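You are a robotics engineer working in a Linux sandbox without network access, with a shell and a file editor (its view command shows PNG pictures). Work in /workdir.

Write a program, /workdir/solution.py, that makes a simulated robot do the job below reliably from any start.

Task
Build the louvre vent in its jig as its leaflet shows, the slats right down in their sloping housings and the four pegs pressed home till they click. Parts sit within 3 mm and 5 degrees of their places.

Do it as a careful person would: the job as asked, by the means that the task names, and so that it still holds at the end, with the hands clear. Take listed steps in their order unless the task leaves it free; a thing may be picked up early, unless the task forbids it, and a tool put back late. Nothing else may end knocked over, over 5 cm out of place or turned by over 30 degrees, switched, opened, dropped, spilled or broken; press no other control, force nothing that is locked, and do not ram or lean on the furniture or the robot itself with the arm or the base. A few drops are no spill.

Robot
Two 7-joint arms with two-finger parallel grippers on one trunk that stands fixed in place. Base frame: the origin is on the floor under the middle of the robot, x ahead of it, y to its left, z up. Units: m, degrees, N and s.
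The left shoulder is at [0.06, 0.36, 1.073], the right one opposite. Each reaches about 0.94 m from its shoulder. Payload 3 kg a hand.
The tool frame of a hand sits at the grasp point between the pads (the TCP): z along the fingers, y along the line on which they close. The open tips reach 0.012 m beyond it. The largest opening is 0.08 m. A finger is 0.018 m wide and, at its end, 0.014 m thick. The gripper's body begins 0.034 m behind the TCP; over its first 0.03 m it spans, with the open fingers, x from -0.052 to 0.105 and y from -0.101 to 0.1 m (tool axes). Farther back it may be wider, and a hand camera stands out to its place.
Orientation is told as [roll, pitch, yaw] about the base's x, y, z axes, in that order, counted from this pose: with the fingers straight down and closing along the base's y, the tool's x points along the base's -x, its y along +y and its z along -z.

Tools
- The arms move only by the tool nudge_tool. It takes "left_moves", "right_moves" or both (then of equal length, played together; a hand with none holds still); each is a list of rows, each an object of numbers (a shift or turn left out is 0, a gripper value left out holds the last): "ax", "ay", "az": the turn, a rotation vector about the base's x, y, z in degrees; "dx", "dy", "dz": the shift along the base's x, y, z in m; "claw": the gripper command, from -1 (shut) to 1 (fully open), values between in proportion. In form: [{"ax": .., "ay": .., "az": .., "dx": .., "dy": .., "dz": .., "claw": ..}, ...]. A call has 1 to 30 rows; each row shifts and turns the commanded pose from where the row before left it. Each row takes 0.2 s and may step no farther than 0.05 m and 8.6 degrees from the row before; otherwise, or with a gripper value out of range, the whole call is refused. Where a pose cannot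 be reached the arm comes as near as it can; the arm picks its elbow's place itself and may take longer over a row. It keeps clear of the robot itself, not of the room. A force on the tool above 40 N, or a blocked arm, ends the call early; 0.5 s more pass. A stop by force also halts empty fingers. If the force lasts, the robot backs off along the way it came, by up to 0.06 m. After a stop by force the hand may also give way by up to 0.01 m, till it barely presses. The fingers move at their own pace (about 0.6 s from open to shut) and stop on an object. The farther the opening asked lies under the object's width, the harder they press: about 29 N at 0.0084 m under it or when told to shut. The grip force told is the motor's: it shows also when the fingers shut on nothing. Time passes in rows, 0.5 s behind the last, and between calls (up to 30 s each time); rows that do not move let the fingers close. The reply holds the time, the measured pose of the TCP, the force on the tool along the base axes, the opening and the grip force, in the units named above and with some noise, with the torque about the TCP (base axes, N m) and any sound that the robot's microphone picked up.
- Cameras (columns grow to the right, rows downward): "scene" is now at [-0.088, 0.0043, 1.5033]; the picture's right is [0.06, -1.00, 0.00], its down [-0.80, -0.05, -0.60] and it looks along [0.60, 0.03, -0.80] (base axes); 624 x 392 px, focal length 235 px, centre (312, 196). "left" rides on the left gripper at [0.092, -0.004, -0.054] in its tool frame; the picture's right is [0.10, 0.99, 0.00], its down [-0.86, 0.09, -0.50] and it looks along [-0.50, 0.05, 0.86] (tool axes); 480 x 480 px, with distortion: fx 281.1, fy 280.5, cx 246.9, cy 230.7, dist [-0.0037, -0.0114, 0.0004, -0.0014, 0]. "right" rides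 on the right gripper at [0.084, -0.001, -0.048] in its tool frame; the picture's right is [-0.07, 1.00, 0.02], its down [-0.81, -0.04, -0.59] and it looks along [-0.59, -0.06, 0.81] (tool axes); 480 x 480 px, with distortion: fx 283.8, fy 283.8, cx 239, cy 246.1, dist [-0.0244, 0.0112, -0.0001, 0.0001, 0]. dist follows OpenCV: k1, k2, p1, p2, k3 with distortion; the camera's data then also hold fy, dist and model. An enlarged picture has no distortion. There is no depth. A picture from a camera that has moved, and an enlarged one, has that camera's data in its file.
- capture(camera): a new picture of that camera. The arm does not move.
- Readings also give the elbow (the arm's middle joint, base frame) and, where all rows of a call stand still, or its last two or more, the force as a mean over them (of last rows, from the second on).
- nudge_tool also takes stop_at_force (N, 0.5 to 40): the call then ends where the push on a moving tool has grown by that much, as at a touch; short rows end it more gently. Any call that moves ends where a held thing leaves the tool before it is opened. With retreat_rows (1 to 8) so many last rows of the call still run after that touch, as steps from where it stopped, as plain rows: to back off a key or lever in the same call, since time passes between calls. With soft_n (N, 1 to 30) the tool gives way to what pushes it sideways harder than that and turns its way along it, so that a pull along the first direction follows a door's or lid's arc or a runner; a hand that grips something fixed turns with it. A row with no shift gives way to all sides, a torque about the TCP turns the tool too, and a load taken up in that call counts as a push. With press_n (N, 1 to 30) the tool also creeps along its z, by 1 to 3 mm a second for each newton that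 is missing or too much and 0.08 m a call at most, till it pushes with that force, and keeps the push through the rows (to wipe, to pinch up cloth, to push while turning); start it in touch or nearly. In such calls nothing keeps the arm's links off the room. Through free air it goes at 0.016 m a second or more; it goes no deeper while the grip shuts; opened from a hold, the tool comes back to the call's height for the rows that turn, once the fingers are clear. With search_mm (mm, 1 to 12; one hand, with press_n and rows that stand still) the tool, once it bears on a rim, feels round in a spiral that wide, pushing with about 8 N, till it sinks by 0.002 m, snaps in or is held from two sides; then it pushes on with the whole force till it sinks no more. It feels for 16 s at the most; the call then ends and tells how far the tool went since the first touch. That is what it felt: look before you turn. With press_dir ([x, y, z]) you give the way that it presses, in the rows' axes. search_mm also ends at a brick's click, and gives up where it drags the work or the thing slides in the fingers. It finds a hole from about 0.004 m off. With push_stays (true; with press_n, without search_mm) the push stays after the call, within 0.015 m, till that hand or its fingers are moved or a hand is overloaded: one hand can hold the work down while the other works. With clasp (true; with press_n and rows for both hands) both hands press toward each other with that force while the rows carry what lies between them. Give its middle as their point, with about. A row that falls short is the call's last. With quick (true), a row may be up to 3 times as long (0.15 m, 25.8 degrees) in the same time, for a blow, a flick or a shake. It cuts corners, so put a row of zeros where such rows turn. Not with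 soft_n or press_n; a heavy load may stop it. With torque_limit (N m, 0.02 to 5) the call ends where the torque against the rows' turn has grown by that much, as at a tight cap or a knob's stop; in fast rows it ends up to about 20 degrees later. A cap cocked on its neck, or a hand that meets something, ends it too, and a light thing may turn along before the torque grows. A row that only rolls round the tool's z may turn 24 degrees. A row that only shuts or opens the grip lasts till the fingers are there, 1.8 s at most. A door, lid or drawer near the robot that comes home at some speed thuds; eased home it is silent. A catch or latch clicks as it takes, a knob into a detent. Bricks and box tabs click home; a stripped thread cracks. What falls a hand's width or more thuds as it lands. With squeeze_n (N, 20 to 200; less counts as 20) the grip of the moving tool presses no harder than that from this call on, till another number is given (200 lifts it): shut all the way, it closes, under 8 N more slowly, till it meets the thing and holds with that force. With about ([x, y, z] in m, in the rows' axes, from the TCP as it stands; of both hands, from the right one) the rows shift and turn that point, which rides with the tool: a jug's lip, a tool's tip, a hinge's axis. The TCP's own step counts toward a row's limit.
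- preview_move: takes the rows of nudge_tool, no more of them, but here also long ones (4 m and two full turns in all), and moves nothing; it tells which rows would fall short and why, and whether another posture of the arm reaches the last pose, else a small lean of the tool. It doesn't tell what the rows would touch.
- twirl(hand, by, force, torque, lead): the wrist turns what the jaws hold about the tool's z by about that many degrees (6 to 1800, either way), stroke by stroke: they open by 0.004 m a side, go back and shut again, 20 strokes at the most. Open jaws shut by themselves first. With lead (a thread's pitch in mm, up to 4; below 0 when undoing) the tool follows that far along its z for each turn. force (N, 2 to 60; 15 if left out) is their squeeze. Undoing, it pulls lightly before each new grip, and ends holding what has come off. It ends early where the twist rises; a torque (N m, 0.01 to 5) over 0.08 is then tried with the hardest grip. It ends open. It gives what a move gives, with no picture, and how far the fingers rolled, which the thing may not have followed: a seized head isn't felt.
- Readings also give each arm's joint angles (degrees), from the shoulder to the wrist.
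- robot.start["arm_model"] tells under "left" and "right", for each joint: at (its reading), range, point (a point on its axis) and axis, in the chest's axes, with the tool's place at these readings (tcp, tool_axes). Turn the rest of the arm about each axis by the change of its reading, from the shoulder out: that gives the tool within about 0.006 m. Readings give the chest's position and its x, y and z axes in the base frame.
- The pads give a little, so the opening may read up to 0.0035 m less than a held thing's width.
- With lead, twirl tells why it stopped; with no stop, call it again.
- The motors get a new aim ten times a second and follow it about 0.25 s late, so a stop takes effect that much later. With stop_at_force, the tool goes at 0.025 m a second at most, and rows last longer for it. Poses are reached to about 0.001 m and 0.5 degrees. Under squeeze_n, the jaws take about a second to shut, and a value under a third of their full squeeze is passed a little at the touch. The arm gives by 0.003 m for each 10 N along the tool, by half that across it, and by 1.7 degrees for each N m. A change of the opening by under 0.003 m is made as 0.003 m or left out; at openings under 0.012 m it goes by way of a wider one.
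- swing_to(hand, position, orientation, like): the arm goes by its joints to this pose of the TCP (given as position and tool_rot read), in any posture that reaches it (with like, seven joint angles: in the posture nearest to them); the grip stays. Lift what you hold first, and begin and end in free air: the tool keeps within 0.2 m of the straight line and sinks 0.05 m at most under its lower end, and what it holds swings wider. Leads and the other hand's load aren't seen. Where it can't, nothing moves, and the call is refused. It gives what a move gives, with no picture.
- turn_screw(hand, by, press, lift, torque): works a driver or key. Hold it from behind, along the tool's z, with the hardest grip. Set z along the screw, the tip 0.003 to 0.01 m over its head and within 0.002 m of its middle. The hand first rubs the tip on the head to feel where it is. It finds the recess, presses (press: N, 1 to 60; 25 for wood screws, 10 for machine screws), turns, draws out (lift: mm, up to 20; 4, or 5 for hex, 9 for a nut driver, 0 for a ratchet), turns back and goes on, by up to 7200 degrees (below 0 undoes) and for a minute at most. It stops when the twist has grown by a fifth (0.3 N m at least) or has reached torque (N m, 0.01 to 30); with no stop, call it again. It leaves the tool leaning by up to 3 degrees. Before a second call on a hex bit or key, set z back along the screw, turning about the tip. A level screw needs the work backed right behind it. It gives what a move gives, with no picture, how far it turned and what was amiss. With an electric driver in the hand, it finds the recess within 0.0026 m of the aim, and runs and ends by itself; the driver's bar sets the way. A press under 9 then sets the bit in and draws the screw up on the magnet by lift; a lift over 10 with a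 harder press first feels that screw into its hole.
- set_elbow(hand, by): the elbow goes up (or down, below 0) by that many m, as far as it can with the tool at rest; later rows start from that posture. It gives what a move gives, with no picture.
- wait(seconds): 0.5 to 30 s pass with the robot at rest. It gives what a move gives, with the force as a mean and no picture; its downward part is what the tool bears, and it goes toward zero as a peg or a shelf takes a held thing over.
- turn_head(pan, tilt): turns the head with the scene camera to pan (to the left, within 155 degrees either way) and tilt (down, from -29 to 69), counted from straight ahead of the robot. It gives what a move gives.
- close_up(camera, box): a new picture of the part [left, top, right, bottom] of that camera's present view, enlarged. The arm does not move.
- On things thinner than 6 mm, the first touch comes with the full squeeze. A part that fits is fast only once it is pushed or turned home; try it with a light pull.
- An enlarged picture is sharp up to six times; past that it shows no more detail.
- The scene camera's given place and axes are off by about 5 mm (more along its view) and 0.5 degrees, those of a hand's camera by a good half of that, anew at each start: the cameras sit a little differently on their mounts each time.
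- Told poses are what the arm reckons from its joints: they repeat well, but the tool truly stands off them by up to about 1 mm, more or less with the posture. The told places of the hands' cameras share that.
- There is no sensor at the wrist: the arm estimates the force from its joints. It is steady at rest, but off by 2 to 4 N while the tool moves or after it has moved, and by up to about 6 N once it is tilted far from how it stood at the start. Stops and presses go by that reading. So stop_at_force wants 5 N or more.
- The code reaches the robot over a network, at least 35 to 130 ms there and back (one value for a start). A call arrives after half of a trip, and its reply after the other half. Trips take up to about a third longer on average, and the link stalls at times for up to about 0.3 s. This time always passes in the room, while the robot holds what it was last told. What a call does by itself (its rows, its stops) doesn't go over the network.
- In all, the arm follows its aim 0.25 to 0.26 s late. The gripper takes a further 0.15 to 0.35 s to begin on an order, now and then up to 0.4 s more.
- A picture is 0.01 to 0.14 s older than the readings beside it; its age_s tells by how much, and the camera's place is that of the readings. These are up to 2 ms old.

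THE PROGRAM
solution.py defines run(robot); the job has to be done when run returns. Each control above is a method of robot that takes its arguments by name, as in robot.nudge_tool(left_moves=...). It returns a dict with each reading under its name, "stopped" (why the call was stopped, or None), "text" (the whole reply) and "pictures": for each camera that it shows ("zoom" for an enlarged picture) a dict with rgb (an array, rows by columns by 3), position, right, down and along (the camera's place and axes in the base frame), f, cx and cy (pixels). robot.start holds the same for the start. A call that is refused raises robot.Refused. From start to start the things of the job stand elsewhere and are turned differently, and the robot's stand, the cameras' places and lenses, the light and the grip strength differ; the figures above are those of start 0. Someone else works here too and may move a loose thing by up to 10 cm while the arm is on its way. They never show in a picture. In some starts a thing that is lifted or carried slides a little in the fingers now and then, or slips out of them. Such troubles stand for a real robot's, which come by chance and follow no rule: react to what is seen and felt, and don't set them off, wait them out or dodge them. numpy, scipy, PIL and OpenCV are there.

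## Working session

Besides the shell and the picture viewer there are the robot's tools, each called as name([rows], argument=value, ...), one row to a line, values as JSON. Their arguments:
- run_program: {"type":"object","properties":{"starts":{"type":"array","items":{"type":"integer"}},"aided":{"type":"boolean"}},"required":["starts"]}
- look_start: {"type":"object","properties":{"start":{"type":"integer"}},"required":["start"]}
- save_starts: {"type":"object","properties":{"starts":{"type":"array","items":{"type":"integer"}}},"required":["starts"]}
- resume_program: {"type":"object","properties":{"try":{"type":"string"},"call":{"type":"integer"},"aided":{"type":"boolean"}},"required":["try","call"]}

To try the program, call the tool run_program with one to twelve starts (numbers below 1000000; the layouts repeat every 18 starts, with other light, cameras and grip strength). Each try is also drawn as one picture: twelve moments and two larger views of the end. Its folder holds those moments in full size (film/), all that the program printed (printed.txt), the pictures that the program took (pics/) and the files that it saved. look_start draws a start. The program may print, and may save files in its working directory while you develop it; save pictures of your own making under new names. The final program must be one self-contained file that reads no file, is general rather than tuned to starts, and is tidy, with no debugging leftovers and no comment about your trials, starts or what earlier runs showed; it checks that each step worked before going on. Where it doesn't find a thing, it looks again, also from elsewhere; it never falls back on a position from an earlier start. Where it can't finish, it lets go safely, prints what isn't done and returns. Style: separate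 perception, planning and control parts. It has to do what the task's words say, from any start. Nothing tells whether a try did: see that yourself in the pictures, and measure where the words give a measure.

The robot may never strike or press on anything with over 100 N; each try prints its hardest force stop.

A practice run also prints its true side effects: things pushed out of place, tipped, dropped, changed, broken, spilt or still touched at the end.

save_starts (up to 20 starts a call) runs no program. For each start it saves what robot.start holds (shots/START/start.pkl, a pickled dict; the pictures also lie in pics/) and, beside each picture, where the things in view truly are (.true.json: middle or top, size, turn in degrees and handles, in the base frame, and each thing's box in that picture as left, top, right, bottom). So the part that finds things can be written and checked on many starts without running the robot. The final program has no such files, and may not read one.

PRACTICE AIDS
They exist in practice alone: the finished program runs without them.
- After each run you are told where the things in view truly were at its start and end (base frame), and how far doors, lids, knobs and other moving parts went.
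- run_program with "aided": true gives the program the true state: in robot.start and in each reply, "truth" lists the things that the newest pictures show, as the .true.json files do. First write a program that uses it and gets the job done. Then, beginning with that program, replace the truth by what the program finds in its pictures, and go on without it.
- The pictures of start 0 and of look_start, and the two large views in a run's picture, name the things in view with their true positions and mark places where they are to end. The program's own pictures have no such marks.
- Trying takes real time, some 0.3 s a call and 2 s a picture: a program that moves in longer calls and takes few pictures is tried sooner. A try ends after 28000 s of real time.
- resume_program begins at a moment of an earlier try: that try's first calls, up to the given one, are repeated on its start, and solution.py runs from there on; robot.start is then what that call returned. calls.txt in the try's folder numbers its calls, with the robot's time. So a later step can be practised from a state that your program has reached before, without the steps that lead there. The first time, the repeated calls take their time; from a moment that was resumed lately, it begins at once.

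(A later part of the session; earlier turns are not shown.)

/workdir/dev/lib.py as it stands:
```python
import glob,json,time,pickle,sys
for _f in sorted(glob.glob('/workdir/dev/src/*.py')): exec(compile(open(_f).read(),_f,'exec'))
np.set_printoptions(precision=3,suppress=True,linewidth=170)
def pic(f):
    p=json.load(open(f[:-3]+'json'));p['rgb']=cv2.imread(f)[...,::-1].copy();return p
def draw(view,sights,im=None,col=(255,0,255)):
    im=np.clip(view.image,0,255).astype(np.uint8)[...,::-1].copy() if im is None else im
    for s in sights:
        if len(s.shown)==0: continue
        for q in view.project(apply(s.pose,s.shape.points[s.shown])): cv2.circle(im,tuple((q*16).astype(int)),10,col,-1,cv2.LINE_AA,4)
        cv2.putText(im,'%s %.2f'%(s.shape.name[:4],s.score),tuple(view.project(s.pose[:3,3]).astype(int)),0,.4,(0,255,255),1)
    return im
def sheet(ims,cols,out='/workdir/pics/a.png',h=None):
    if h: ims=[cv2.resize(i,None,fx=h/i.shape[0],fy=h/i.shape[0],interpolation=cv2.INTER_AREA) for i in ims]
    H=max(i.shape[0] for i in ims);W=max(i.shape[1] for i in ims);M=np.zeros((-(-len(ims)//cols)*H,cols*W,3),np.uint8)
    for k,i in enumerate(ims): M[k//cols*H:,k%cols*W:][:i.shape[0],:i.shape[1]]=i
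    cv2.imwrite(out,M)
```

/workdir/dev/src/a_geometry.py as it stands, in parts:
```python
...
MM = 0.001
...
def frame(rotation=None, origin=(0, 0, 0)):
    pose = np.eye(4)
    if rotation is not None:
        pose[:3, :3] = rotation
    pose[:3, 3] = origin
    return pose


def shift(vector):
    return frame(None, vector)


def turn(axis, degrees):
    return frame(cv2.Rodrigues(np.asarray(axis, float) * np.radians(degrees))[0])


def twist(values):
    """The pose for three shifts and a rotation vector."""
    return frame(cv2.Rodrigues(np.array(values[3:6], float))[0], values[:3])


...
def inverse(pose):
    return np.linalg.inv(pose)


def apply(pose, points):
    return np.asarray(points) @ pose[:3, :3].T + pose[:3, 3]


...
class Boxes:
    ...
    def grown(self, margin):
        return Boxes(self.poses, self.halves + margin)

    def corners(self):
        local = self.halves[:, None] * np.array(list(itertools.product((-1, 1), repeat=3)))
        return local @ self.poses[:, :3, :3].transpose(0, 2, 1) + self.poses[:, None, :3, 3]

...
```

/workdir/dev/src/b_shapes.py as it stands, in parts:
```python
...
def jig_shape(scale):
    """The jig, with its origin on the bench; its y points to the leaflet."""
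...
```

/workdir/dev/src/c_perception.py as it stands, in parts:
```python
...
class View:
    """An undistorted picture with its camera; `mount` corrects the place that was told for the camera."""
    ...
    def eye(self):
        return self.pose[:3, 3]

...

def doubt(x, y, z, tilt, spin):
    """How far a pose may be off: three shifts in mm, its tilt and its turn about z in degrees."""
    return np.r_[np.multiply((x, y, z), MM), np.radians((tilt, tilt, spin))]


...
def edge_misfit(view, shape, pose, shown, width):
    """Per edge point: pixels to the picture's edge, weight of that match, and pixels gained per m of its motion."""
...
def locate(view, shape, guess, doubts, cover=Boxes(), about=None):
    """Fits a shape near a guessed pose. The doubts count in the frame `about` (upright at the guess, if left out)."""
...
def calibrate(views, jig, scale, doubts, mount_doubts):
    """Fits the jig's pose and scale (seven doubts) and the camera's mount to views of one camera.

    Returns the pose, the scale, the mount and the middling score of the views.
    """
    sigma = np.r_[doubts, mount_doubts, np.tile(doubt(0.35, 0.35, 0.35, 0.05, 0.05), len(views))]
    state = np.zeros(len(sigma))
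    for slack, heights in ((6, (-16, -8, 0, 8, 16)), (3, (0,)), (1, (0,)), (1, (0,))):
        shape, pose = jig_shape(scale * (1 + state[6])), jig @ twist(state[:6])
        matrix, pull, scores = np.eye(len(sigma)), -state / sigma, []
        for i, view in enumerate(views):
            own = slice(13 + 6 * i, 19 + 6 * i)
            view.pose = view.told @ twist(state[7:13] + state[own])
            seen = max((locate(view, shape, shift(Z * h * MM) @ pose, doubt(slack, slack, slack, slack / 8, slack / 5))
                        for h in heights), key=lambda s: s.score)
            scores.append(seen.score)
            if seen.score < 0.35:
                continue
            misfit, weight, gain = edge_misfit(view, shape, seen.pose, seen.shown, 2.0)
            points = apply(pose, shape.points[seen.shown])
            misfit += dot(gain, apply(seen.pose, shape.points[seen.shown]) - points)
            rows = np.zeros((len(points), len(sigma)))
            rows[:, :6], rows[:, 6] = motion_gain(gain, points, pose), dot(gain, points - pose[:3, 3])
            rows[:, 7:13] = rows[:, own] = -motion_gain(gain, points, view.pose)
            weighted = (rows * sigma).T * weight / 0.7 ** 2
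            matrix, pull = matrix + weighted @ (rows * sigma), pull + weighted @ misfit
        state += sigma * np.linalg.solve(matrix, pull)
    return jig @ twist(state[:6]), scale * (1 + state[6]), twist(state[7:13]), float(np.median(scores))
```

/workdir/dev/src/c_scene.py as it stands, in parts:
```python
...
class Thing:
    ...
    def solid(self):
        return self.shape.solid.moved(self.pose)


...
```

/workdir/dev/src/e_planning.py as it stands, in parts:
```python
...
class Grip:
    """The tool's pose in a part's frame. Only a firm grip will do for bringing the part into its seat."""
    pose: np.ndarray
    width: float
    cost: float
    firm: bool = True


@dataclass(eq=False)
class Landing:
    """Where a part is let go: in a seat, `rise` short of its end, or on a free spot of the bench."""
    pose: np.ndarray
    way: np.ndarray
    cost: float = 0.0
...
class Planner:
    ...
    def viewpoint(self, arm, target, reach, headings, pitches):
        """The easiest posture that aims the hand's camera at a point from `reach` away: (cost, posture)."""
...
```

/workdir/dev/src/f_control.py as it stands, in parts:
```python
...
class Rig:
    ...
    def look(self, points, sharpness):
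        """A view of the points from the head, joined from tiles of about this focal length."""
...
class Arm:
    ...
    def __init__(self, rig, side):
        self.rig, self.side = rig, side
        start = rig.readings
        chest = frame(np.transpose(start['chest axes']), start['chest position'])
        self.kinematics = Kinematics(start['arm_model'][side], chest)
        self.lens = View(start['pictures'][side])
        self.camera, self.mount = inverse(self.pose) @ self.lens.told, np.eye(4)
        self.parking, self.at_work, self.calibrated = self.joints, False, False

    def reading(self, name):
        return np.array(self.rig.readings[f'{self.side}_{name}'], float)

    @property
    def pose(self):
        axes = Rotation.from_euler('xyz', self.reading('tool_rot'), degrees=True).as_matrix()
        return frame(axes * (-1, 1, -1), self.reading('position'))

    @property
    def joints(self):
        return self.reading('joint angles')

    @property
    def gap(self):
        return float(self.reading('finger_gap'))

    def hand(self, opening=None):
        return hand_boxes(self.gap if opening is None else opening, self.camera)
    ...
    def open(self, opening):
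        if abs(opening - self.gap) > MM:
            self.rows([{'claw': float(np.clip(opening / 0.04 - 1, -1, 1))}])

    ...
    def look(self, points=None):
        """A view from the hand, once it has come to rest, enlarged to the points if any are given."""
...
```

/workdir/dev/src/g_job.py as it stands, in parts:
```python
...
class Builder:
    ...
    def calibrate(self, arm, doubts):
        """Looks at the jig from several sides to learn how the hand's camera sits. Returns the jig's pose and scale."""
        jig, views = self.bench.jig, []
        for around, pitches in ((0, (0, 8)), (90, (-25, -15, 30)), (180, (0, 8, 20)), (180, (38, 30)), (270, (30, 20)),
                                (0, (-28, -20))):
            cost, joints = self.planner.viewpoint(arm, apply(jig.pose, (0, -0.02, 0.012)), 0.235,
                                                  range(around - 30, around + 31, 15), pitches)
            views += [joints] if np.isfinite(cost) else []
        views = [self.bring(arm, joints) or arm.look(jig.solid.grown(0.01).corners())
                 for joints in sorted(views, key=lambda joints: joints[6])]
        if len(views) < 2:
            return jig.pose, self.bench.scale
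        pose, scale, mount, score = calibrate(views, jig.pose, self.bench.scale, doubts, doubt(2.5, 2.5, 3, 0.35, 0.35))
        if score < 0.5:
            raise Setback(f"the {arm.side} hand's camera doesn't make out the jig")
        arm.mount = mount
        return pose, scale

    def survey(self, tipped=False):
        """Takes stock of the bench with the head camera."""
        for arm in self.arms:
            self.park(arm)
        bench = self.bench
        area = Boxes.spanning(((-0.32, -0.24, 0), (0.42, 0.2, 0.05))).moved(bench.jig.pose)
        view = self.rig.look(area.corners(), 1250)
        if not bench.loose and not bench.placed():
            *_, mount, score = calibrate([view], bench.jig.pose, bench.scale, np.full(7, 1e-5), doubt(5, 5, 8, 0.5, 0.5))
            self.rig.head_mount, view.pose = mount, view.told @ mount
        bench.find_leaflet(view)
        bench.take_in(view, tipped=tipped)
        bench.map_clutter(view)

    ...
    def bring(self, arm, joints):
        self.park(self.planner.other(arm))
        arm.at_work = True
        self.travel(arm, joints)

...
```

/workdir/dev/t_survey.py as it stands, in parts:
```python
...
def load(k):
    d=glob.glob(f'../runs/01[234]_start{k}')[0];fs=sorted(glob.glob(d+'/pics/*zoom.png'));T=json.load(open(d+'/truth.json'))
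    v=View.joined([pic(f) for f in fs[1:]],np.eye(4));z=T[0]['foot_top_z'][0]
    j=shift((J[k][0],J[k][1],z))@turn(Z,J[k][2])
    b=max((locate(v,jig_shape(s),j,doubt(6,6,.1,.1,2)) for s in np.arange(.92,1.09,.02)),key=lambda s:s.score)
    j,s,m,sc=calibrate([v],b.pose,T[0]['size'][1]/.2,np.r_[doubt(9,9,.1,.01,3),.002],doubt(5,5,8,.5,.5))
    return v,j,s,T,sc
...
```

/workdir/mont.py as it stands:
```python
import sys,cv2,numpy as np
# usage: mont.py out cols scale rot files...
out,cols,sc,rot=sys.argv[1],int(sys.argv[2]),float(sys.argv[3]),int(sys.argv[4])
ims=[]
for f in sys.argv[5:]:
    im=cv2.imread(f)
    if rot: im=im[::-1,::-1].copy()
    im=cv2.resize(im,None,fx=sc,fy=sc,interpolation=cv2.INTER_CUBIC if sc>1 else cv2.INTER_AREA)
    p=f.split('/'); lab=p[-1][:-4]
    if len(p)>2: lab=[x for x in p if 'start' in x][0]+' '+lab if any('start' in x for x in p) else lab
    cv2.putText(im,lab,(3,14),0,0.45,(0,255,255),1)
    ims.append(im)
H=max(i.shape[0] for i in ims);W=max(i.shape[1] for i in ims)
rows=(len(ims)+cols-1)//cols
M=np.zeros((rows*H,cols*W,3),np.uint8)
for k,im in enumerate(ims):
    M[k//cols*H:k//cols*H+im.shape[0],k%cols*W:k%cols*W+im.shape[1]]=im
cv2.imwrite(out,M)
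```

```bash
                     self.tool_for(drift, max(seat.depth - 6.5 * MM, landing.rise), dodge / 2),
                     self.tool_for(drift, landing.rise), speed=0.012, guard=8)
            drift = self.sight(2)
            reached = inverse(drift) @ arm.pose @ self.held
            out, beside = seat.misfit(seat.pose @ inverse(landing.pose) @ reached)
            if out < max(3 * MM, seat.depth - landing.rise - 12 * MM) and beside < 3 * MM:
                return self.let_go()
            arm.move_by(landing.way * (mouth - landing.rise), guard=15)
        raise Setback(f'the {seat.name} does not go in')

    def inspect(self, arm, seat):
        """Looks at a part in its seat. Returns how far it stands out, and where the arm takes the room to be."""
        bench, thing, fingers = self.bench, seat.thing, arm.fingers()
        view = arm.look(thing.solid.grown(0.045).corners())
        drift = bench.anchor(view, fingers + thing.solid, [thing])
        way, cover = bench.jig.pose[:3, :3] @ seat.way, fingers + bench.cover([thing])
        seen = max((locate(view, seat.shape, shift(way * out) @ bench.jig.pose @ seat.pose, doubt(0.8, 0.8, 1.5, 2, 0.5),
                           cover, about=bench.jig.pose @ seat.pose) for out in np.arange(0, seat.depth, 2 * MM)),
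                   key=lambda s: s.score)
        out, beside = seat.misfit(inverse(bench.jig.pose) @ seen.pose)
        if seen.score < 0.5 or beside > 3 * MM:
            seat.thing = None
            raise Setback(f'the {seat.name} is not in its seat')
        thing.pose = seen.pose
        return out, drift

    def press_home(self, seat):
        """Presses a part to the end of its seat with the shut fingertips, and checks that it is there."""
        arm, home, before = self.planner.pressing(seat)
        way, is_peg = self.bench.jig.pose[:3, :3] @ seat.way, seat.shape.name == 'peg'
        self.bring(arm, before)
        arm.open(WIDE)
        out, drift = self.inspect(arm, seat)
        arm.shut()
        arm.move(shift(way * (out + 5 * MM)) @ drift @ home, guard=7)
        arm.move(shift(-way * 2 * MM) @ drift @ home, speed=0.012, guard=6)
        clicked = arm.press(30 if is_peg else 12, 2.4 if is_peg else 1.0)
        arm.move(shift(way * PRESS_HOVER) @ drift @ home)
        arm.open(WIDE)
        out, _ = self.inspect(arm, seat)
        seat.done = out < 1.5 * MM
        if not seat.done:
            raise Setback(f'the {seat.name} still stands {out / MM:.1f} mm proud')

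    # ---- the steps

    def advance(self, seats):
        """Does the next thing that brings one of these seats nearer to done."""
        begun = [seat for seat in seats if seat.thing]
        if begun:
            return self.press_home(begun[0])
        shapes = {seat.shape for seat in seats}
        if any(self.bench.missing()[shape] for shape in shapes):
            self.look_closer(shapes)
        move = self.planner.next_move(seats)
        if not move:
            raise Setback(f'there is no way to bring a part to the {seats[0].name}')
        self.take(move)
        if move.landing.seat:
            self.insert()
        else:
            self.put_down()

    def recover(self):
        """After a setback: puts down what is still held, gets the hands clear and takes stock anew."""
        for arm in self.arms:
            if arm.at_work and arm.pose[2, 3] < self.bench.jig.pose[2, 3] + 0.1:
                arm.move_by(Z * (self.bench.jig.pose[2, 3] + 0.11 - arm.pose[2, 3]), guard=15)
        self.move = self.held = None
        self.survey(tipped=True)

    def build(self):
        self.get_ready()
        for step in self.bench.steps:
            setbacks = 0
            if step is self.bench.steps[-1]:
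                self.survey()
            while seats := [seat for seat in step if not seat.done]:
                try:
                    self.advance(seats)
                except Setback as setback:
                    setbacks += 1
                    if setbacks > 1:
                        raise
                    print(f'Trying again: {setback}.')
                    self.recover()
        for arm in self.arms:
            self.park(arm)


def run(robot):
    builder = Builder(robot)
    try:
        builder.build()
        print('The louvre vent is built.')
    except Setback as setback:
        print(f'Stopped: {setback}.')
E
cat > tail.py <<'E'


# ---- development logging
import time as _time
_log = open('log.txt', 'w')
def LOG(*a):
    print(*[np.round(x, 2).tolist() if isinstance(x, (np.ndarray, float)) else x for x in a], file=_log, flush=True)
def _tw(p):
    return np.r_[p[:3, 3] * 1000, Rotation.from_matrix(p[:3, :3]).as_rotvec(degrees=True)].round(1)
_S = dict(n=0, view=None, sights=[], b=None)
def _flush():
    v = _S['view']
    if v is None: return
    im = np.clip(v.image, 0, 255).astype(np.uint8)[..., ::-1].copy()
    for k, (name, q, sc) in enumerate(_S['sights']):
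        for p in q: cv2.circle(im, tuple((p * 16).astype(int)), 10, [(255, 0, 255), (255, 255, 0), (0, 255, 0), (0, 0, 255)][k % 4], -1, cv2.LINE_AA, 4)
    if im.shape[0] == 480: im = im[::-1, ::-1].copy()
    cv2.putText(im, ' '.join('%s%d' % (n[:3], s * 100) for n, _, s in _S['sights']), (3, im.shape[0] - 6), 0, .45, (0, 255, 255), 1)
    cv2.imwrite('v%03d.jpg' % v.n, im); _S['view'] = None
def _wrap(owner, name):
    def deco(f):
        old = getattr(owner, name) if owner else globals()[name]
        new = lambda *a, **k: f(old, *a, **k)
        setattr(owner, name, new) if owner else globals().__setitem__(name, new)
    return deco
@_wrap(View, '__init__')
def _(old, self, *a, **k):
    old(self, *a, **k); self.n = _S['n']
@_wrap(None, 'locate')
def _(old, view, shape, *a, **k):
    s = old(view, shape, *a, **k)
    if _S['view'] is not view: _flush(); _S['view'] = view; _S['sights'] = []
    if len(s.shown):
        q = view.project(apply(s.pose, shape.points[s.shown])); L = _S['sights']
        same = [x for x in L if np.linalg.norm(x[1].mean(0) - q.mean(0)) < (25 if view.size[0] > 480 else 90) and (x[0] == shape.name or view.size[0] > 480)]
        if all(x[2] < s.score for x in same) and (s.score > .66 or len(L) < 4):
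            _S['sights'] = [x for x in L if not any(x is y for y in same)] + [(shape.name, q, s.score)]
    _S['last'] = s
    return s
@_wrap(Rig, 'call')
def _(old, self, control, **k):
    _S['n'] += 1
    try: r = old(self, control, **k)
    except Setback as e: LOG('   #%d' % _S['n'], str(e)); raise
    extra = [l for l in r['text'].split('\n') if l and l.split(':')[0] not in r and control != 'close_up' and 'head pan' not in l]
    if r['stopped'] or extra: LOG('   #%d' % _S['n'], control, str(r['stopped'])[:60] if r['stopped'] else '', [e[:90] for e in extra if not e.startswith('stopped')])
    if control == 'swing_to':
        d = np.abs(np.array(r[k['hand'] + '_joint angles']) - k['like']).max()
        if d > 6: LOG('   #%d swing off' % _S['n'], np.array(k['like']).round(), np.array(r[k['hand'] + '_joint angles']).round())
    return r
@_wrap(None, 'calibrate')
def _(old, views, *a):
    r = old(views, *a); LOG('calibrate', len(views), _tw(r[0]), round(r[1], 4), 'mount', _tw(r[2]), r[3]); return r
@_wrap(Bench, 'take_in')
def _(old, self, view, *a, **k):
    t = _time.time(); old(self, view, *a, **k); _S['b'] = self
    LOG('#%d take_in %.0fs missing' % (_S['n'], _time.time() - t), {s.name: n for s, n in self.missing().items()})
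@_wrap(Planner, 'next_move')
def _(old, self, seats):
    import pickle
    b = self.bench
    pickle.dump(dict(jig=b.jig.pose, scale=b.scale, loose=[(t.shape.name, t.pose) for t in b.loose], placed=[s.thing and s.thing.pose for s in b.seats], done=[s.done for s in b.seats],
                     fix={n: (t.shape.half, t.pose) for n, t in b.fixtures.items()}, clutter=(b.clutter.poses, b.clutter.halves), head=self.arms[0].rig.head_mount,
                     arms=[(a.mount, a.parking, a.at_work, a.camera) for a in self.arms], readings={k: v for k, v in self.arms[0].rig.readings.items() if k != 'pictures'}), open('s%03d.pkl' % _S['n'], 'wb'))
    t = _time.time(); m = old(self, seats)
    if m: LOG('#%d PLAN %.0fs' % (_S['n'], _time.time() - t), m.arm.side, m.thing.shape.name, (inverse(b.jig.pose) @ m.thing.pose)[:2, 3], '->', m.landing.seat.name if m.landing.seat else (inverse(b.jig.pose) @ m.landing.pose)[:2, 3],
              'cost', float(m.cost), 'grip', (m.grip.pose[:3, 3] * 1000).round(), 'tilts', [round(float(np.degrees(np.arccos(-(p @ m.grip.pose)[2, 2] * .99999)))) for p in (m.thing.pose, m.landing.pose)], 'rise', round(m.landing.rise * 1000))
    return m
@_wrap(Builder, 'take')
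def _(old, self, m):
    p = m.thing.pose
    try: old(self, m)
    finally: LOG(' #%d take' % _S['n'], float(_S['last'].score), _tw(inverse(p) @ m.thing.pose), 'gap', m.arm.gap * 1000)
@_wrap(Builder, 'sight')
def _(old, self, *a, **k):
    h = self.held; d = old(self, *a, **k); m = self.move; ref = m.landing.pose
    LOG(' #%d sight' % _S['n'], [round(s[2] * 100) for s in _S['sights']], 'slid', _tw(self.held @ inverse(h)), 'drift', ((d @ ref - ref)[:3, 3] * 1000).round(1), 'at', _tw(inverse(d @ ref) @ m.arm.pose @ self.held), 'F', m.arm.reading('wrist_force').round())
    return d
@_wrap(Builder, 'inspect')
def _(old, self, arm, seat):
    try: r = old(self, arm, seat)
    except Setback: LOG(' #%d inspect failed' % _S['n'], [round(s[2] * 100) for s in _S['sights']]); raise
    LOG(' #%d inspect' % _S['n'], seat.name, [round(s[2] * 100) for s in _S['sights']], 'out', r[0] * 1000, _tw(inverse(self.bench.jig.pose @ seat.pose) @ seat.thing.pose)); return r
@_wrap(None, 'run')
def _(old, robot):
    t = _time.time()
    try: old(robot)
    finally: _flush(); LOG('end %.0fs real' % (_time.time() - t))
E
cat > build.sh <<'E'
#!/bin/bash
# build.sh [final] : concatenates the sources; without "final" the logging tail is added
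cd /workdir/dev; cat src/*.py > ../solution.py
[ "$1" = final ] || cat tail.py $@ >> ../solution.py
python3 -m py_compile ../solution.py && wc -l ../solution.py
E
chmod +x build.sh; ./build.sh
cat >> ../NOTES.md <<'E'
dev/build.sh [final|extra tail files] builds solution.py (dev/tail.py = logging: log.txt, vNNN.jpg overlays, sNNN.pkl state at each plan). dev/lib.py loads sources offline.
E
```

```text
1797 ../solution.py
```

run_program(starts=[6])

```text
start 6: the program crashed; ended at 83 s after 57 calls; force stops 0; side effects: louvre stile0 is still touched; picture: runs/015_start6/film.png
truly, at the start (base frame, m): left stile middle [0.413, 0.106, 0.736], turned -26.0 degrees; lapped rail middle [0.4, -0.08, 0.736], turned 11.0 degrees; right stile middle [0.308, 0.181, 0.736], turned 0.0 degrees; lapped rail middle [0.622, -0.091, 0.736], turned 4.0 degrees; cedar slat middle [0.793, 0.052, 0.739], turned -4.0 degrees; cedar slat middle [0.801, 0.112, 0.739], turned -6.0 degrees; cedar slat middle [0.799, 0.139, 0.739], turned -4.0 degrees; cedar slat middle [0.801, 0.183, 0.739], turned -4.0 degrees; oak peg middle [0.741, 0.021, 0.721], turned 163.0 degrees; oak peg middle [0.786, -0.064, 0.721], turned 79.0 degrees; oak peg middle [0.819, -0.107, 0.721], turned 32.0 degrees; oak peg middle [0.856, -0.056, 0.721], turned -148.0 degrees; louvre vent leaflet middle [0.595, 0.32, 0.849], turned -4.0 degrees; manifold leaflet middle [0.609, 0.542, 0.849], turned 176.0 degrees
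truly, at the end (base frame, m): left stile middle [0.413, 0.106, 0.736], turned -26.0 degrees; lapped rail middle [0.4, -0.08, 0.736], turned 11.0 degrees; right stile middle [0.308, 0.181, 0.736], turned 0.0 degrees; lapped rail middle [0.622, -0.091, 0.736], turned 4.0 degrees; cedar slat middle [0.793, 0.052, 0.739], turned -4.0 degrees; cedar slat middle [0.801, 0.112, 0.739], turned -6.0 degrees; cedar slat middle [0.799, 0.139, 0.739], turned -4.0 degrees; cedar slat middle [0.801, 0.183, 0.739], turned -4.0 degrees; oak peg middle [0.741, 0.021, 0.721], turned 163.0 degrees; oak peg middle [0.786, -0.064, 0.721], turned 79.0 degrees; oak peg middle [0.819, -0.107, 0.721], turned 32.0 degrees; oak peg middle [0.856, -0.056, 0.721], turned -148.0 degrees; louvre vent leaflet middle [0.595, 0.32, 0.849], turned -4.0 degrees
Traceback (most recent call last):
  File "solution.py", line 1732, in <lambda>
    new = lambda *a, **k: f(old, *a, **k)
                          ~^^^^^^^^^^^^^^
  File "solution.py", line 1796, in _
    try: old(robot)
         ~~~^^^^^^^
  File "solution.py", line 1706, in run
    builder.build()
    ~~~~~~~~~~~~~^^
  File "solution.py", line 1692, in build
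    self.advance(seats)
    ~~~~~~~~~~~~^^^^^^^
  File "solution.py", line 1670, in advance
    self.take(move)
    ~~~~~~~~~^^^^^^
  File "solution.py", line 1732, in <lambda>
    new = lambda *a, **k: f(old, *a, **k)
                          ~^^^^^^^^^^^^^^
  File "solution.py", line 1781, in _
    try: old(self, m)
         ~~~^^^^^^^^^
  File "solution.py", line 1553, in take
    self.move, self.held = move, centred(inverse(arm.pose) @ thing.pose, grip)
                                 ^^^^^^^
NameError: name 'centred' is not defined
```

```bash
cd /workdir/dev; cat ../runs/015_start6/log.txt | cut -c1-250; python3 - <<'E'
p='src/e_planning.py';s=open(p).read()
s=s.replace('''    firm: bool = True

''','''    firm: bool = True

    def centred(self, held):
        """A part's pose in the tool frame, once the pads have squared it up between them."""
        closing, middle = (held @ self.pose)[:3, 1], (held @ self.pose)[:3, 3]
        return twist(np.r_[0, 0, 0, np.cross(closing, Y)]) @ shift(-Y * middle[1]) @ held

''',1);open(p,'w').write(s)
p='src/g_job.py';s=open(p).read()
s=s.replace("centred(inverse(arm.pose) @ thing.pose, grip)","grip.centred(inverse(arm.pose) @ thing.pose)");open(p,'w').write(s)
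E
./build.sh
```

```text
   #6 swing off [49.0, 20.0, -16.0, 142.0, 18.0, -10.0, -181.0] [50.0, 20.0, -18.0, 142.0, 11.0, -10.0, -176.0]
calibrate 6 [580.2, 102.4, 715.0, -0.0, 0.3, -3.6] 1.04 mount [1.2, 0.7, 7.3, -0.0, 0.1, -0.1] 0.82
calibrate 6 [580.7, 102.0, 714.7, -0.0, 0.1, -3.8] 1.04 mount [-2.2, 0.8, -9.4, 0.3, 0.2, 0.2] 0.86
calibrate 1 [580.2, 102.4, 715.0, -0.0, 0.3, -3.6] 1.04 mount [-2.9, -1.0, -24.3, -0.3, -0.2, 0.1] 0.81
#49 take_in 9s missing {'slat': 1}
#49 PLAN 0s left left stile [-0.17, -0.01] -> left stile cost 0.42 grip [-0.0, -0.0, 13.0] tilts [0, 0] rise 0
 #57 take 0.95 [3.5, 2.8, -0.7, -0.0, 0.0, 0.0] gap 22.4
end 62s real
1802 ../solution.py
```

```bash
cd /workdir/dev; ls ../runs/015_start6/pics/*zoom.png | xargs -n1 basename | tr '\n' ' '; ls ../runs/015_start6/*.jpg | xargs -n1 basename | tr '\n' ' '; python3 ../mont.py ../pics/a.png 4 1 0 $(ls ../runs/015_start6/v*.jpg | sed -n '3,10p')
```

```text
002_zoom.png 003_zoom.png 010_zoom.png 013_zoom.png 017_zoom.png 020_zoom.png 024_zoom.png 027_zoom.png 032_zoom.png 036_zoom.png 039_zoom.png 043_zoom.png 046_zoom.png 050_zoom.png 053_zoom.png 054_zoom.png 055_zoom.png 056_zoom.png 057_zoom.png 058_zoom.png 062_zoom.png v002.jpg v003.jpg v008.jpg v011.jpg v014.jpg v017.jpg v020.jpg v023.jpg v027.jpg v030.jpg v033.jpg v036.jpg v039.jpg v042.jpg v049.jpg v052.jpg 
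```

View /workdir/pics/a.png

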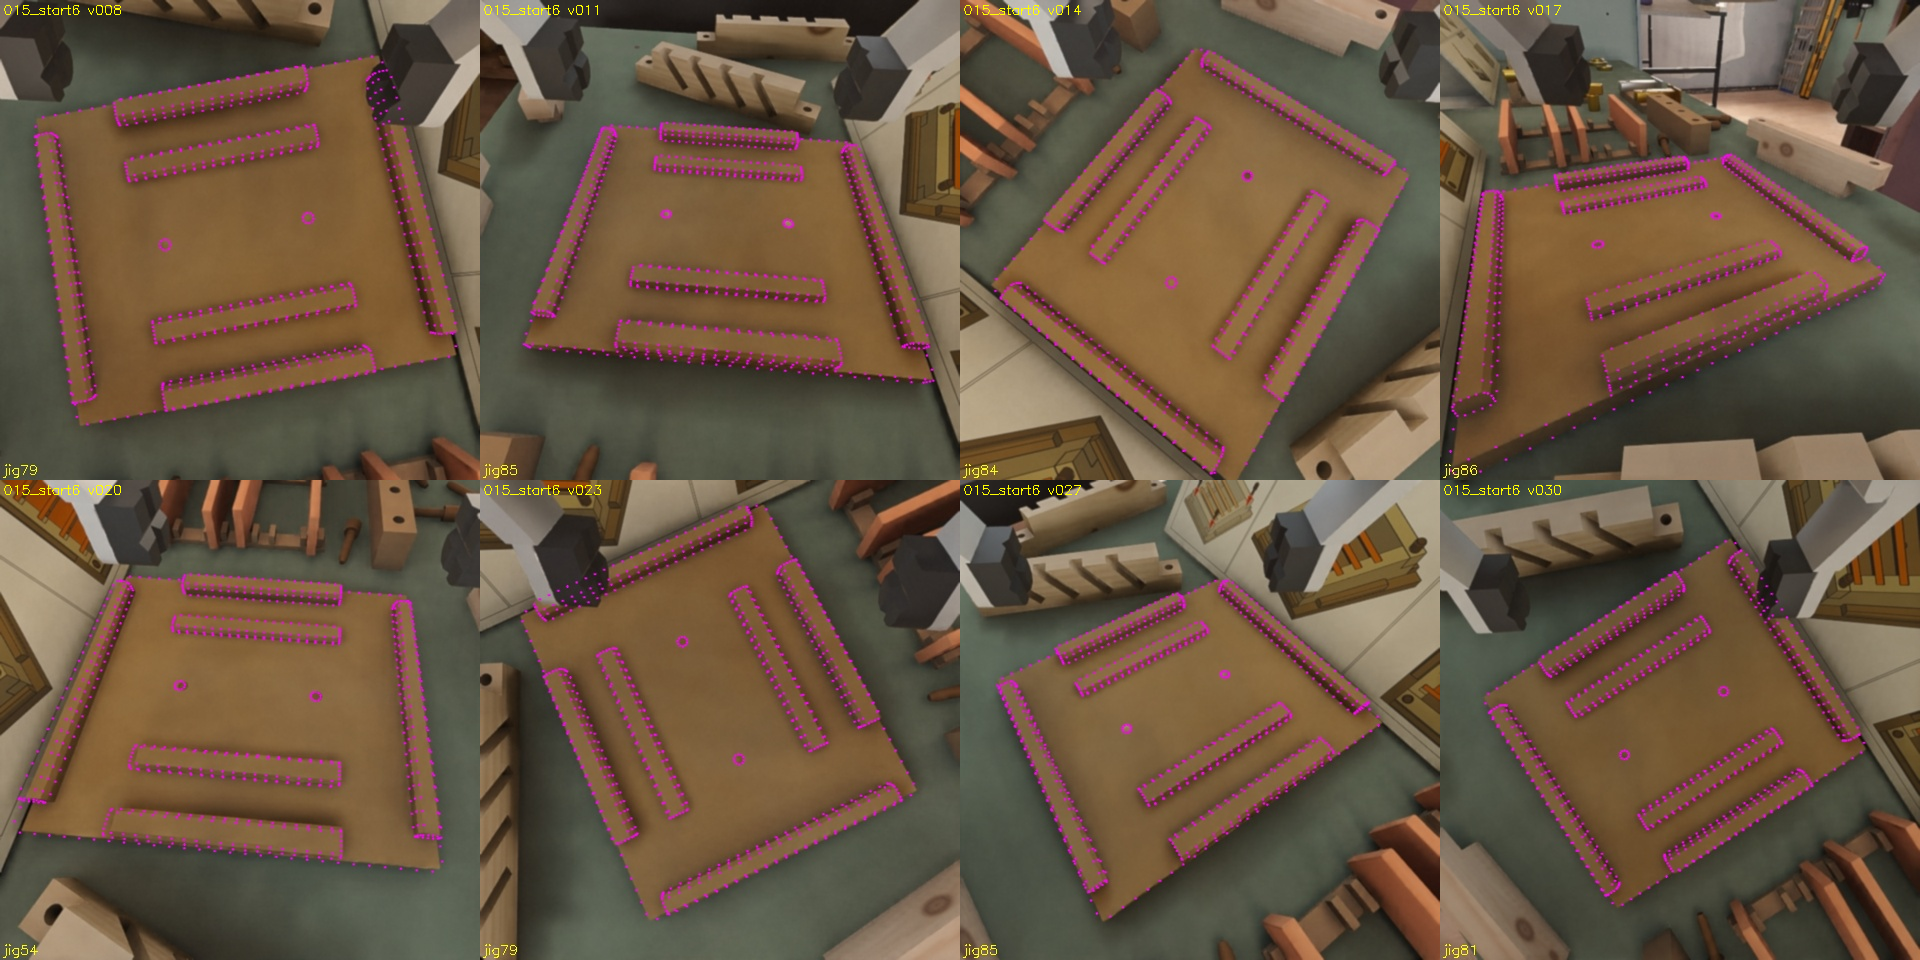

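```bash
cd /workdir/dev; python3 - <<'E'
p='src/c_perception.py';s=open(p).read()
a=s.index("    for slack, heights in ((6,");b=s.index("            misfit, weight, gain = edge_misfit(view, shape, seen.pose, seen.shown, 2.0)")
s=s[:a]+'''    for slack, heights in ((6, range(-20, 21, 5)), (4, (-4, 0, 4)), (2, (0,)), (1, (0,))):
        shape, pose = jig_shape(scale * (1 + state[6])), jig @ twist(state[:6])
        matrix, pull, sightings = np.eye(len(sigma)), -state / sigma, []
        for view, own in zip(views, owns):
            view.pose = view.told @ twist(state[7:13] + state[own])
            spread = doubt(slack * 1.5, slack * 1.5, slack, slack / 12, slack / 5)
            sightings.append(best_of(locate(view, shape, shift(Z * h * MM) @ pose, spread) for h in heights))
        for view, own, seen in zip(views, owns, sightings):
            if seen.score < max(0.35, best_of(sightings).score - 0.17):
                continue
'''+s[b:]
s=s.replace("    state = np.zeros(len(sigma))\n","    state, owns = np.zeros(len(sigma)), [slice(13 + 6 * i, 19 + 6 * i) for i in range(len(views))]\n")
s=s.replace("float(np.median(scores))","np.median([s.score for s in sightings])")
s=s.replace('''def doubt(x''','''def best_of(sightings):
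    return max(sightings, key=lambda seen: seen.score)


def doubt(x''')
open(p,'w').write(s)
E
cat > t_cal.py <<'E'
from lib import *
fs=sorted(glob.glob('../runs/015_start6/pics/*zoom.png'))
tw=lambda p:np.r_[p[:3,3]*1000,Rotation.from_matrix(p[:3,:3]).as_rotvec(degrees=True)].round(2)
j=shift((.58,.098,.72))@turn(Z,-3.5)
for F in (fs[2:8],fs[8:14]):
  for sd in (.04,.0001):
    V=[View(pic(f)) for f in F];t=time.time()
    p,s,m,sc=calibrate(V,j,1.02,np.r_[doubt(15,15,20,.05,2),sd],doubt(2.5,2.5,6,.35,.35));print(tw(p),round(s,4),tw(m),sc,round(time.time()-t,1))
  for v in V: print('   ',tw(inverse(v.told@m)@v.pose))
print([x['size'] for x in json.load(open('../runs/013_start6/truth.json'))][:5])
E
python3 t_cal.py
```

```text
[580.74 102.6  714.54  -0.02   0.02  -3.83] 1.0538 [1.59 1.21 3.91 0.12 0.09 0.2 ] 0.8494520392198268 2.1
[580.66 101.79 715.15  -0.02   0.02  -3.83] 1.02 [ 1.53  1.18 11.27  0.12  0.09  0.2 ] 0.8495612540105298 2.0
    [-0.03  0.07 -0.09  0.01 -0.   -0.01]
    [ 0.09 -0.07  0.12 -0.    0.02 -0.01]
    [-0.01 -0.12  0.07  0.01  0.01 -0.  ]
    [-0.04  0.1  -0.16  0.02 -0.02  0.02]
    [ 0.06  0.16  0.13 -0.02  0.    0.  ]
    [-0.07 -0.1  -0.03 -0.01 -0.02 -0.  ]
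[580.8  101.37 715.24  -0.02   0.04  -3.83] 1.0042 [-1.94  0.72 -1.19  0.24  0.13  0.29] 0.8562021153025651 2.0
[580.83 101.67 715.03  -0.02   0.04  -3.83] 1.02 [-1.97  0.73 -4.9   0.24  0.13  0.29] 0.8561435383074092 2.1
    [ 0.03 -0.15  0.21  0.01  0.   -0.01]
    [-0.17  0.04 -0.11  0.02 -0.01 -0.03]
    [ 0.05  0.03 -0.24  0.   -0.01  0.03]
    [-0.11 -0.04 -0.04 -0.02 -0.02  0.01]
    [ 0.15  0.05  0.13 -0.01  0.03  0.01]
    [0.   0.1  0.05 0.01 0.02 0.01]
[[0.022, 0.204, 0.041], [0.163, 0.022, 0.041], [0.022, 0.204, 0.041], [0.163, 0.022, 0.041], [0.141, 0.008, 0.038]]
```

```bash
cd /workdir/dev; python3 - <<'E'
p='src/g_job.py';s=open(p).read()
a=s.index("        jig, views = self.bench.jig, []");b=s.index("        if len(views) < 2:")
s=s[:a]+'''        jig, postures, views = self.bench.jig, [], []
        for reach, around, pitches in ((0.19, 0, (0, 8)), (0.36, 90, (-25, -10, 20)), (0.18, 180, (0, 8, 20)),
                                       (0.36, 180, (35, 25)), (0.22, 270, (30, 20)), (0.27, 0, (-28, -20))):
            cost, joints = self.planner.viewpoint(arm, apply(jig.pose, (0, -0.02, 0.012)), reach,
                                                  range(around - 30, around + 31, 15), pitches)
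            postures += [joints] if np.isfinite(cost) else []
        for joints in sorted(postures, key=lambda joints: joints[6]):
            self.bring(arm, joints)
            views.append(arm.look(jig.solid.grown(0.015).corners()))
'''+s[b:]
s=s.replace("doubt(2.5, 2.5, 3, 0.35, 0.35)","doubt(3, 3, 8, 0.35, 0.35)").replace("doubt(5, 5, 8, 0.5, 0.5)","doubt(5, 5, 14, 0.5, 0.5)")
open(p,'w').write(s)
p='src/f_control.py';s=open(p).read()
s=s.replace("self.camera, self.mount = inverse(self.pose) @ self.lens.told, np.eye(4)","self.bracket, self.mount = inverse(self.pose) @ self.lens.told, np.eye(4)")
s=s.replace("self.parking, self.at_work, self.calibrated = self.joints, False, False","self.parking, self.at_work = self.joints, False")
s=s.replace('''    @property
    def joints(self):''','''    @property
    def camera(self):
        """The camera's pose in the tool frame."""
        return self.bracket @ self.mount

    @property
    def joints(self):''')
open(p,'w').write(s)
p='tail.py';s=open(p).read();s=s.replace("a.camera)","a.bracket)");open(p,'w').write(s)
E
./build.sh
```

```text
1811 ../solution.py
```

run_program(starts=[6])

```text
start 6: the program ran to its end; ended at 347 s after 245 calls; force stops 0; side effects: none; picture: runs/016_start6/film.png
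truly, at the start (base frame, m): left stile middle [0.413, 0.106, 0.736], turned -26.0 degrees; lapped rail middle [0.4, -0.08, 0.736], turned 11.0 degrees; right stile middle [0.308, 0.181, 0.736], turned 0.0 degrees; lapped rail middle [0.622, -0.091, 0.736], turned 4.0 degrees; cedar slat middle [0.793, 0.052, 0.739], turned -4.0 degrees; cedar slat middle [0.801, 0.112, 0.739], turned -6.0 degrees; cedar slat middle [0.799, 0.139, 0.739], turned -4.0 degrees; cedar slat middle [0.801, 0.183, 0.739], turned -4.0 degrees; oak peg middle [0.741, 0.021, 0.721], turned 163.0 degrees; oak peg middle [0.786, -0.064, 0.721], turned 79.0 degrees; oak peg middle [0.819, -0.107, 0.721], turned 32.0 degrees; oak peg middle [0.856, -0.056, 0.721], turned -148.0 degrees; louvre vent leaflet middle [0.595, 0.32, 0.849], turned -4.0 degrees; manifold leaflet middle [0.609, 0.542, 0.849], turned 176.0 degrees
truly, at the end (base frame, m): left stile middle [0.511, 0.107, 0.748], turned -4.0 degrees; lapped rail middle [0.4, -0.08, 0.736], turned 11.0 degrees; right stile middle [0.651, 0.098, 0.748], turned -4.0 degrees; lapped rail middle [0.622, -0.091, 0.736], turned 4.0 degrees; cedar slat middle [0.585, 0.152, 0.75], turned -4.0 degrees; cedar slat middle [0.579, 0.085, 0.75], turned -4.0 degrees; cedar slat middle [0.581, 0.119, 0.75], turned -4.0 degrees; cedar slat middle [0.801, 0.183, 0.739], turned -4.0 degrees; oak peg middle [0.741, 0.021, 0.721], turned 163.0 degrees; oak peg middle [0.786, -0.064, 0.721], turned 79.0 degrees; oak peg middle [0.819, -0.107, 0.721], turned 32.0 degrees; oak peg middle [0.856, -0.056, 0.721], turned -148.0 degrees; louvre vent leaflet middle [0.595, 0.32, 0.849], turned -4.0 degrees; brass bathroom bolt middle [0.922, -0.05, 0.738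], turned -4.0 degrees; brass thumbturn middle [0.945, 0.053, 0.736], turned -19.0 degrees; brass lever middle [1.012, 0.11, 0.747], turned -4.0 degrees
Trying again: the slat 2 still stands 2.6 mm proud.
Stopped: the slat 2 still stands 1.9 mm proud.
```

```bash
cd /workdir; cat > dev/L <<'E'
#!/bin/bash
# L start [grep pattern] : newest log of that start
d=$(ls -d /workdir/runs/*_start$1* | grep -E "start$1(\$|_)" | tail -1); echo $d
grep -E "${2:-.}" $d/log.txt | sed -e 's/\.0\b//g; s/-0\([], ]\)/0\1/g; s/, / /g' | cut -c1-${W:-170}
E
chmod +x dev/L; dev/L 6
```

```text
/workdir/runs/016_start6
calibrate 6 [580.4 101.7 715.6 -0.1 0.2 -3.7] 1.02 mount [1.5 1.4 11.3 0.1 0.1 0] 0.86
calibrate 6 [580.8 101.7 715.4 0 0.1 -3.8] 1.02 mount [-2 1 -4.9 0.3 0.2 0.2] 0.87
calibrate 1 [580.4 101.7 715.6 -0.1 0.2 -3.7] 1.02 mount [-3.9 -1.3 -3.7 -0.2 -0.1 0.1] 0.81
#49 take_in 7s missing {'slat': 1}
#49 PLAN 0s left left stile [-0.17 -0.01] -> left stile cost 0.42 grip [0 0 12] tilts [0 0] rise 0
 #58 take 0.95 [0.5 1.1 -0.9 0.1 0.1 0] gap 22.4
 #61 sight [87 96] slid [-0.2 0 0.2 0.2 0.1 -0.1] drift [0.2 0.1 0] at [-0.5 -0.3 49.7 0.3 0.3 -0.2] F [1 0 -2]
 #65 sight [90 92] slid [0.2 -0.1 0.3 -0.2 0 0.1] drift [0.4 0.3 -0.2] at [-1.8 0.3 14 -0.1 -0.3 -0.2] F [1 0 1]
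 #68 sight [91 93] slid [-0.2 0 0 0.1 0.1 0] drift [0.4 0.1 -0.1] at [-0.1 -0.1 0.6 0.1 -0.2 0.3] F [2 1 0]
 #74 inspect left stile [81 92] out 0.19 [0.1 -0.3 0.1 0 0.1 0.3]
   #77 nudge_tool stopped in row 4 (left hand): the force on the tool changed  []
 #82 inspect left stile [81 92] out 0.15 [0.1 -0.3 0.1 0 0.1 0.3]
#82 PLAN 0s right right stile [-0.28 0.06] -> right stile cost 0.64 grip [0 0 12] tilts [0 0] rise 0
 #92 take 0.94 [0.5 0.6 -1.3 0.1 -0.1 -0.1] gap 22.4
 #98 sight [90 91] slid [-0.1 0.2 0.1 -0.1 0.1 0] drift [0.4 0 -0.1] at [-0.9 0.2 50.2 -0.1 0.1 0.2] F [-2 1 0]
 #102 sight [90 86] slid [0 -0.1 -0.3 0.1 0 0] drift [0.4 0 0.2] at [0.9 0.3 14.6 -0.2 0 -0.3] F [0 1 0]
 #105 sight [90 88] slid [0.2 -0.2 0.3 0 0 0] drift [0.5 -0.1 0] at [0.3 0.1 0.6 0.3 0.1 0.2] F [-2 1 1]
 #111 inspect right stile [86 94] out 0.27 [0 0 0.1 0.1 0 0.2]
 #119 inspect right stile [86 93] out 0.21 [0.1 0.3 0.2 0 0 0.2]
#122 take_in 1s missing {}
#122 PLAN 2s left slat [0.22 -0.04] -> slat 4 cost 1.35 grip [0 0 18] tilts [12 41] rise 13
 #132 take 0.88 [0.6 -0.4 0.2 0.2 -0.3 0.3] gap 7.5
 #136 sight [72 90 89 87] slid [-0.7 0 0.1 0.2 0 -0.1] drift [0.5 -0.2 -0.2] at [-0.4 -0.1 57 0.4 -0.5 -0.1] F [2 -1 0]
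 #140 sight [79 91 87 90] slid [0.3 0.1 -0.1 0.2 0 -0.1] drift [0.5 0 -0.2] at [0.3 -1.7 35.6 0.1 0.1 -0.1] F [2 -3 0]
 #143 sight [61 82 86 83] slid [-1.1 -0.2 1.4 0.1 -0.9 0.1] drift [0.6 -0.4 -0.2] at [-1.5 0.4 -1.6 0.2 1 -0.2] F [0 -1 1]
 #149 inspect slat 4 [81 89] out 0.33 [0 -0.3 0.1 0.7 0.2 0]
 #157 inspect slat 4 [78 89] out 1.31 [0 -0.3 1.2 0.6 -0.1 -0.1]
#157 PLAN 1s left slat [0.22 0.05] -> slat 3 cost 2.43 grip [0 0 16] tilts [0 40] rise 18
 #166 take 0.9 [-3.1 -0.6 2.6 0 -0.3 0] gap 7.5
 #170 sight [71 83 92 87] slid [-3.2 -0.2 2 -0.9 0.2 -0.1] drift [0.8 0.7 0] at [3.6 0.6 50.6 0.8 -0.4 0] F [1 -1 0]
 #174 sight [79 85 88 86] slid [-0.3 0.1 -0.1 0 0.4 0.1] drift [0.6 0.6 -0.2] at [0.5 -1.1 32.5 0 0.5 0.2] F [1 -2 -1]
 #177 sight [77 81 87 88] slid [0.1 0.1 -0.8 0 0 0] drift [0.7 0.3 0] at [-0.5 -0.4 0.4 0.2 0.2 -0.1] F [1 -2 0]
 #183 inspect slat 3 [83 88] out 0.97 [0 0.4 0.8 -1.6 0.1 -0.1]
 #191 inspect slat 3 [83 90] out 0.84 [0 0.2 0.5 -1.5 0.2 -0.1]
#191 PLAN 1s left slat [0.22 0.02] -> slat 2 cost 0.74 grip [11 0 16] tilts [1 40] rise 8
 #201 take 0.83 [5.2 -0.7 2.9 -0.2 -0.3 -0.1] gap 7.3
 #205 sight [84 80 89 90] slid [7.4 -0.3 3.6 0 -1.9 -0.1] drift [0.7 0.5 0] at [-6.6 0.5 58.5 0 -1.8 -0.2] F [2 0 0]
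 #209 sight [85 78 90 89] slid [-2.1 0.2 0.2 0 0.2 0] drift [0.8 0.2 0.1] at [2 -1.8 40.6 -0.4 0.4 0.3] F [0 -2 0]
 #212 sight [88 70 89 92] slid [-0.3 -0.3 0.2 0 0.4 0.1] drift [0.4 0.6 -0.1] at [0.2 -0.1 1 0.2 0.4 0] F [1 0 -1]
 #218 inspect slat 2 [76 90] out 2.52 [0 -0.1 1.4 0.1 0.9 0]
 #226 inspect slat 2 [77 90] out 2.63 [0 -0.1 1.3 0.2 1 0]
#234 take_in 0s missing {}
 #237 inspect slat 2 [76 89] out 2.67 [0 -0.1 1.5 0.1 1 0]
 #245 inspect slat 2 [78 90] out 1.88 [-0.4 -0.1 1.3 0.1 0.5 0]
end 261s real
```

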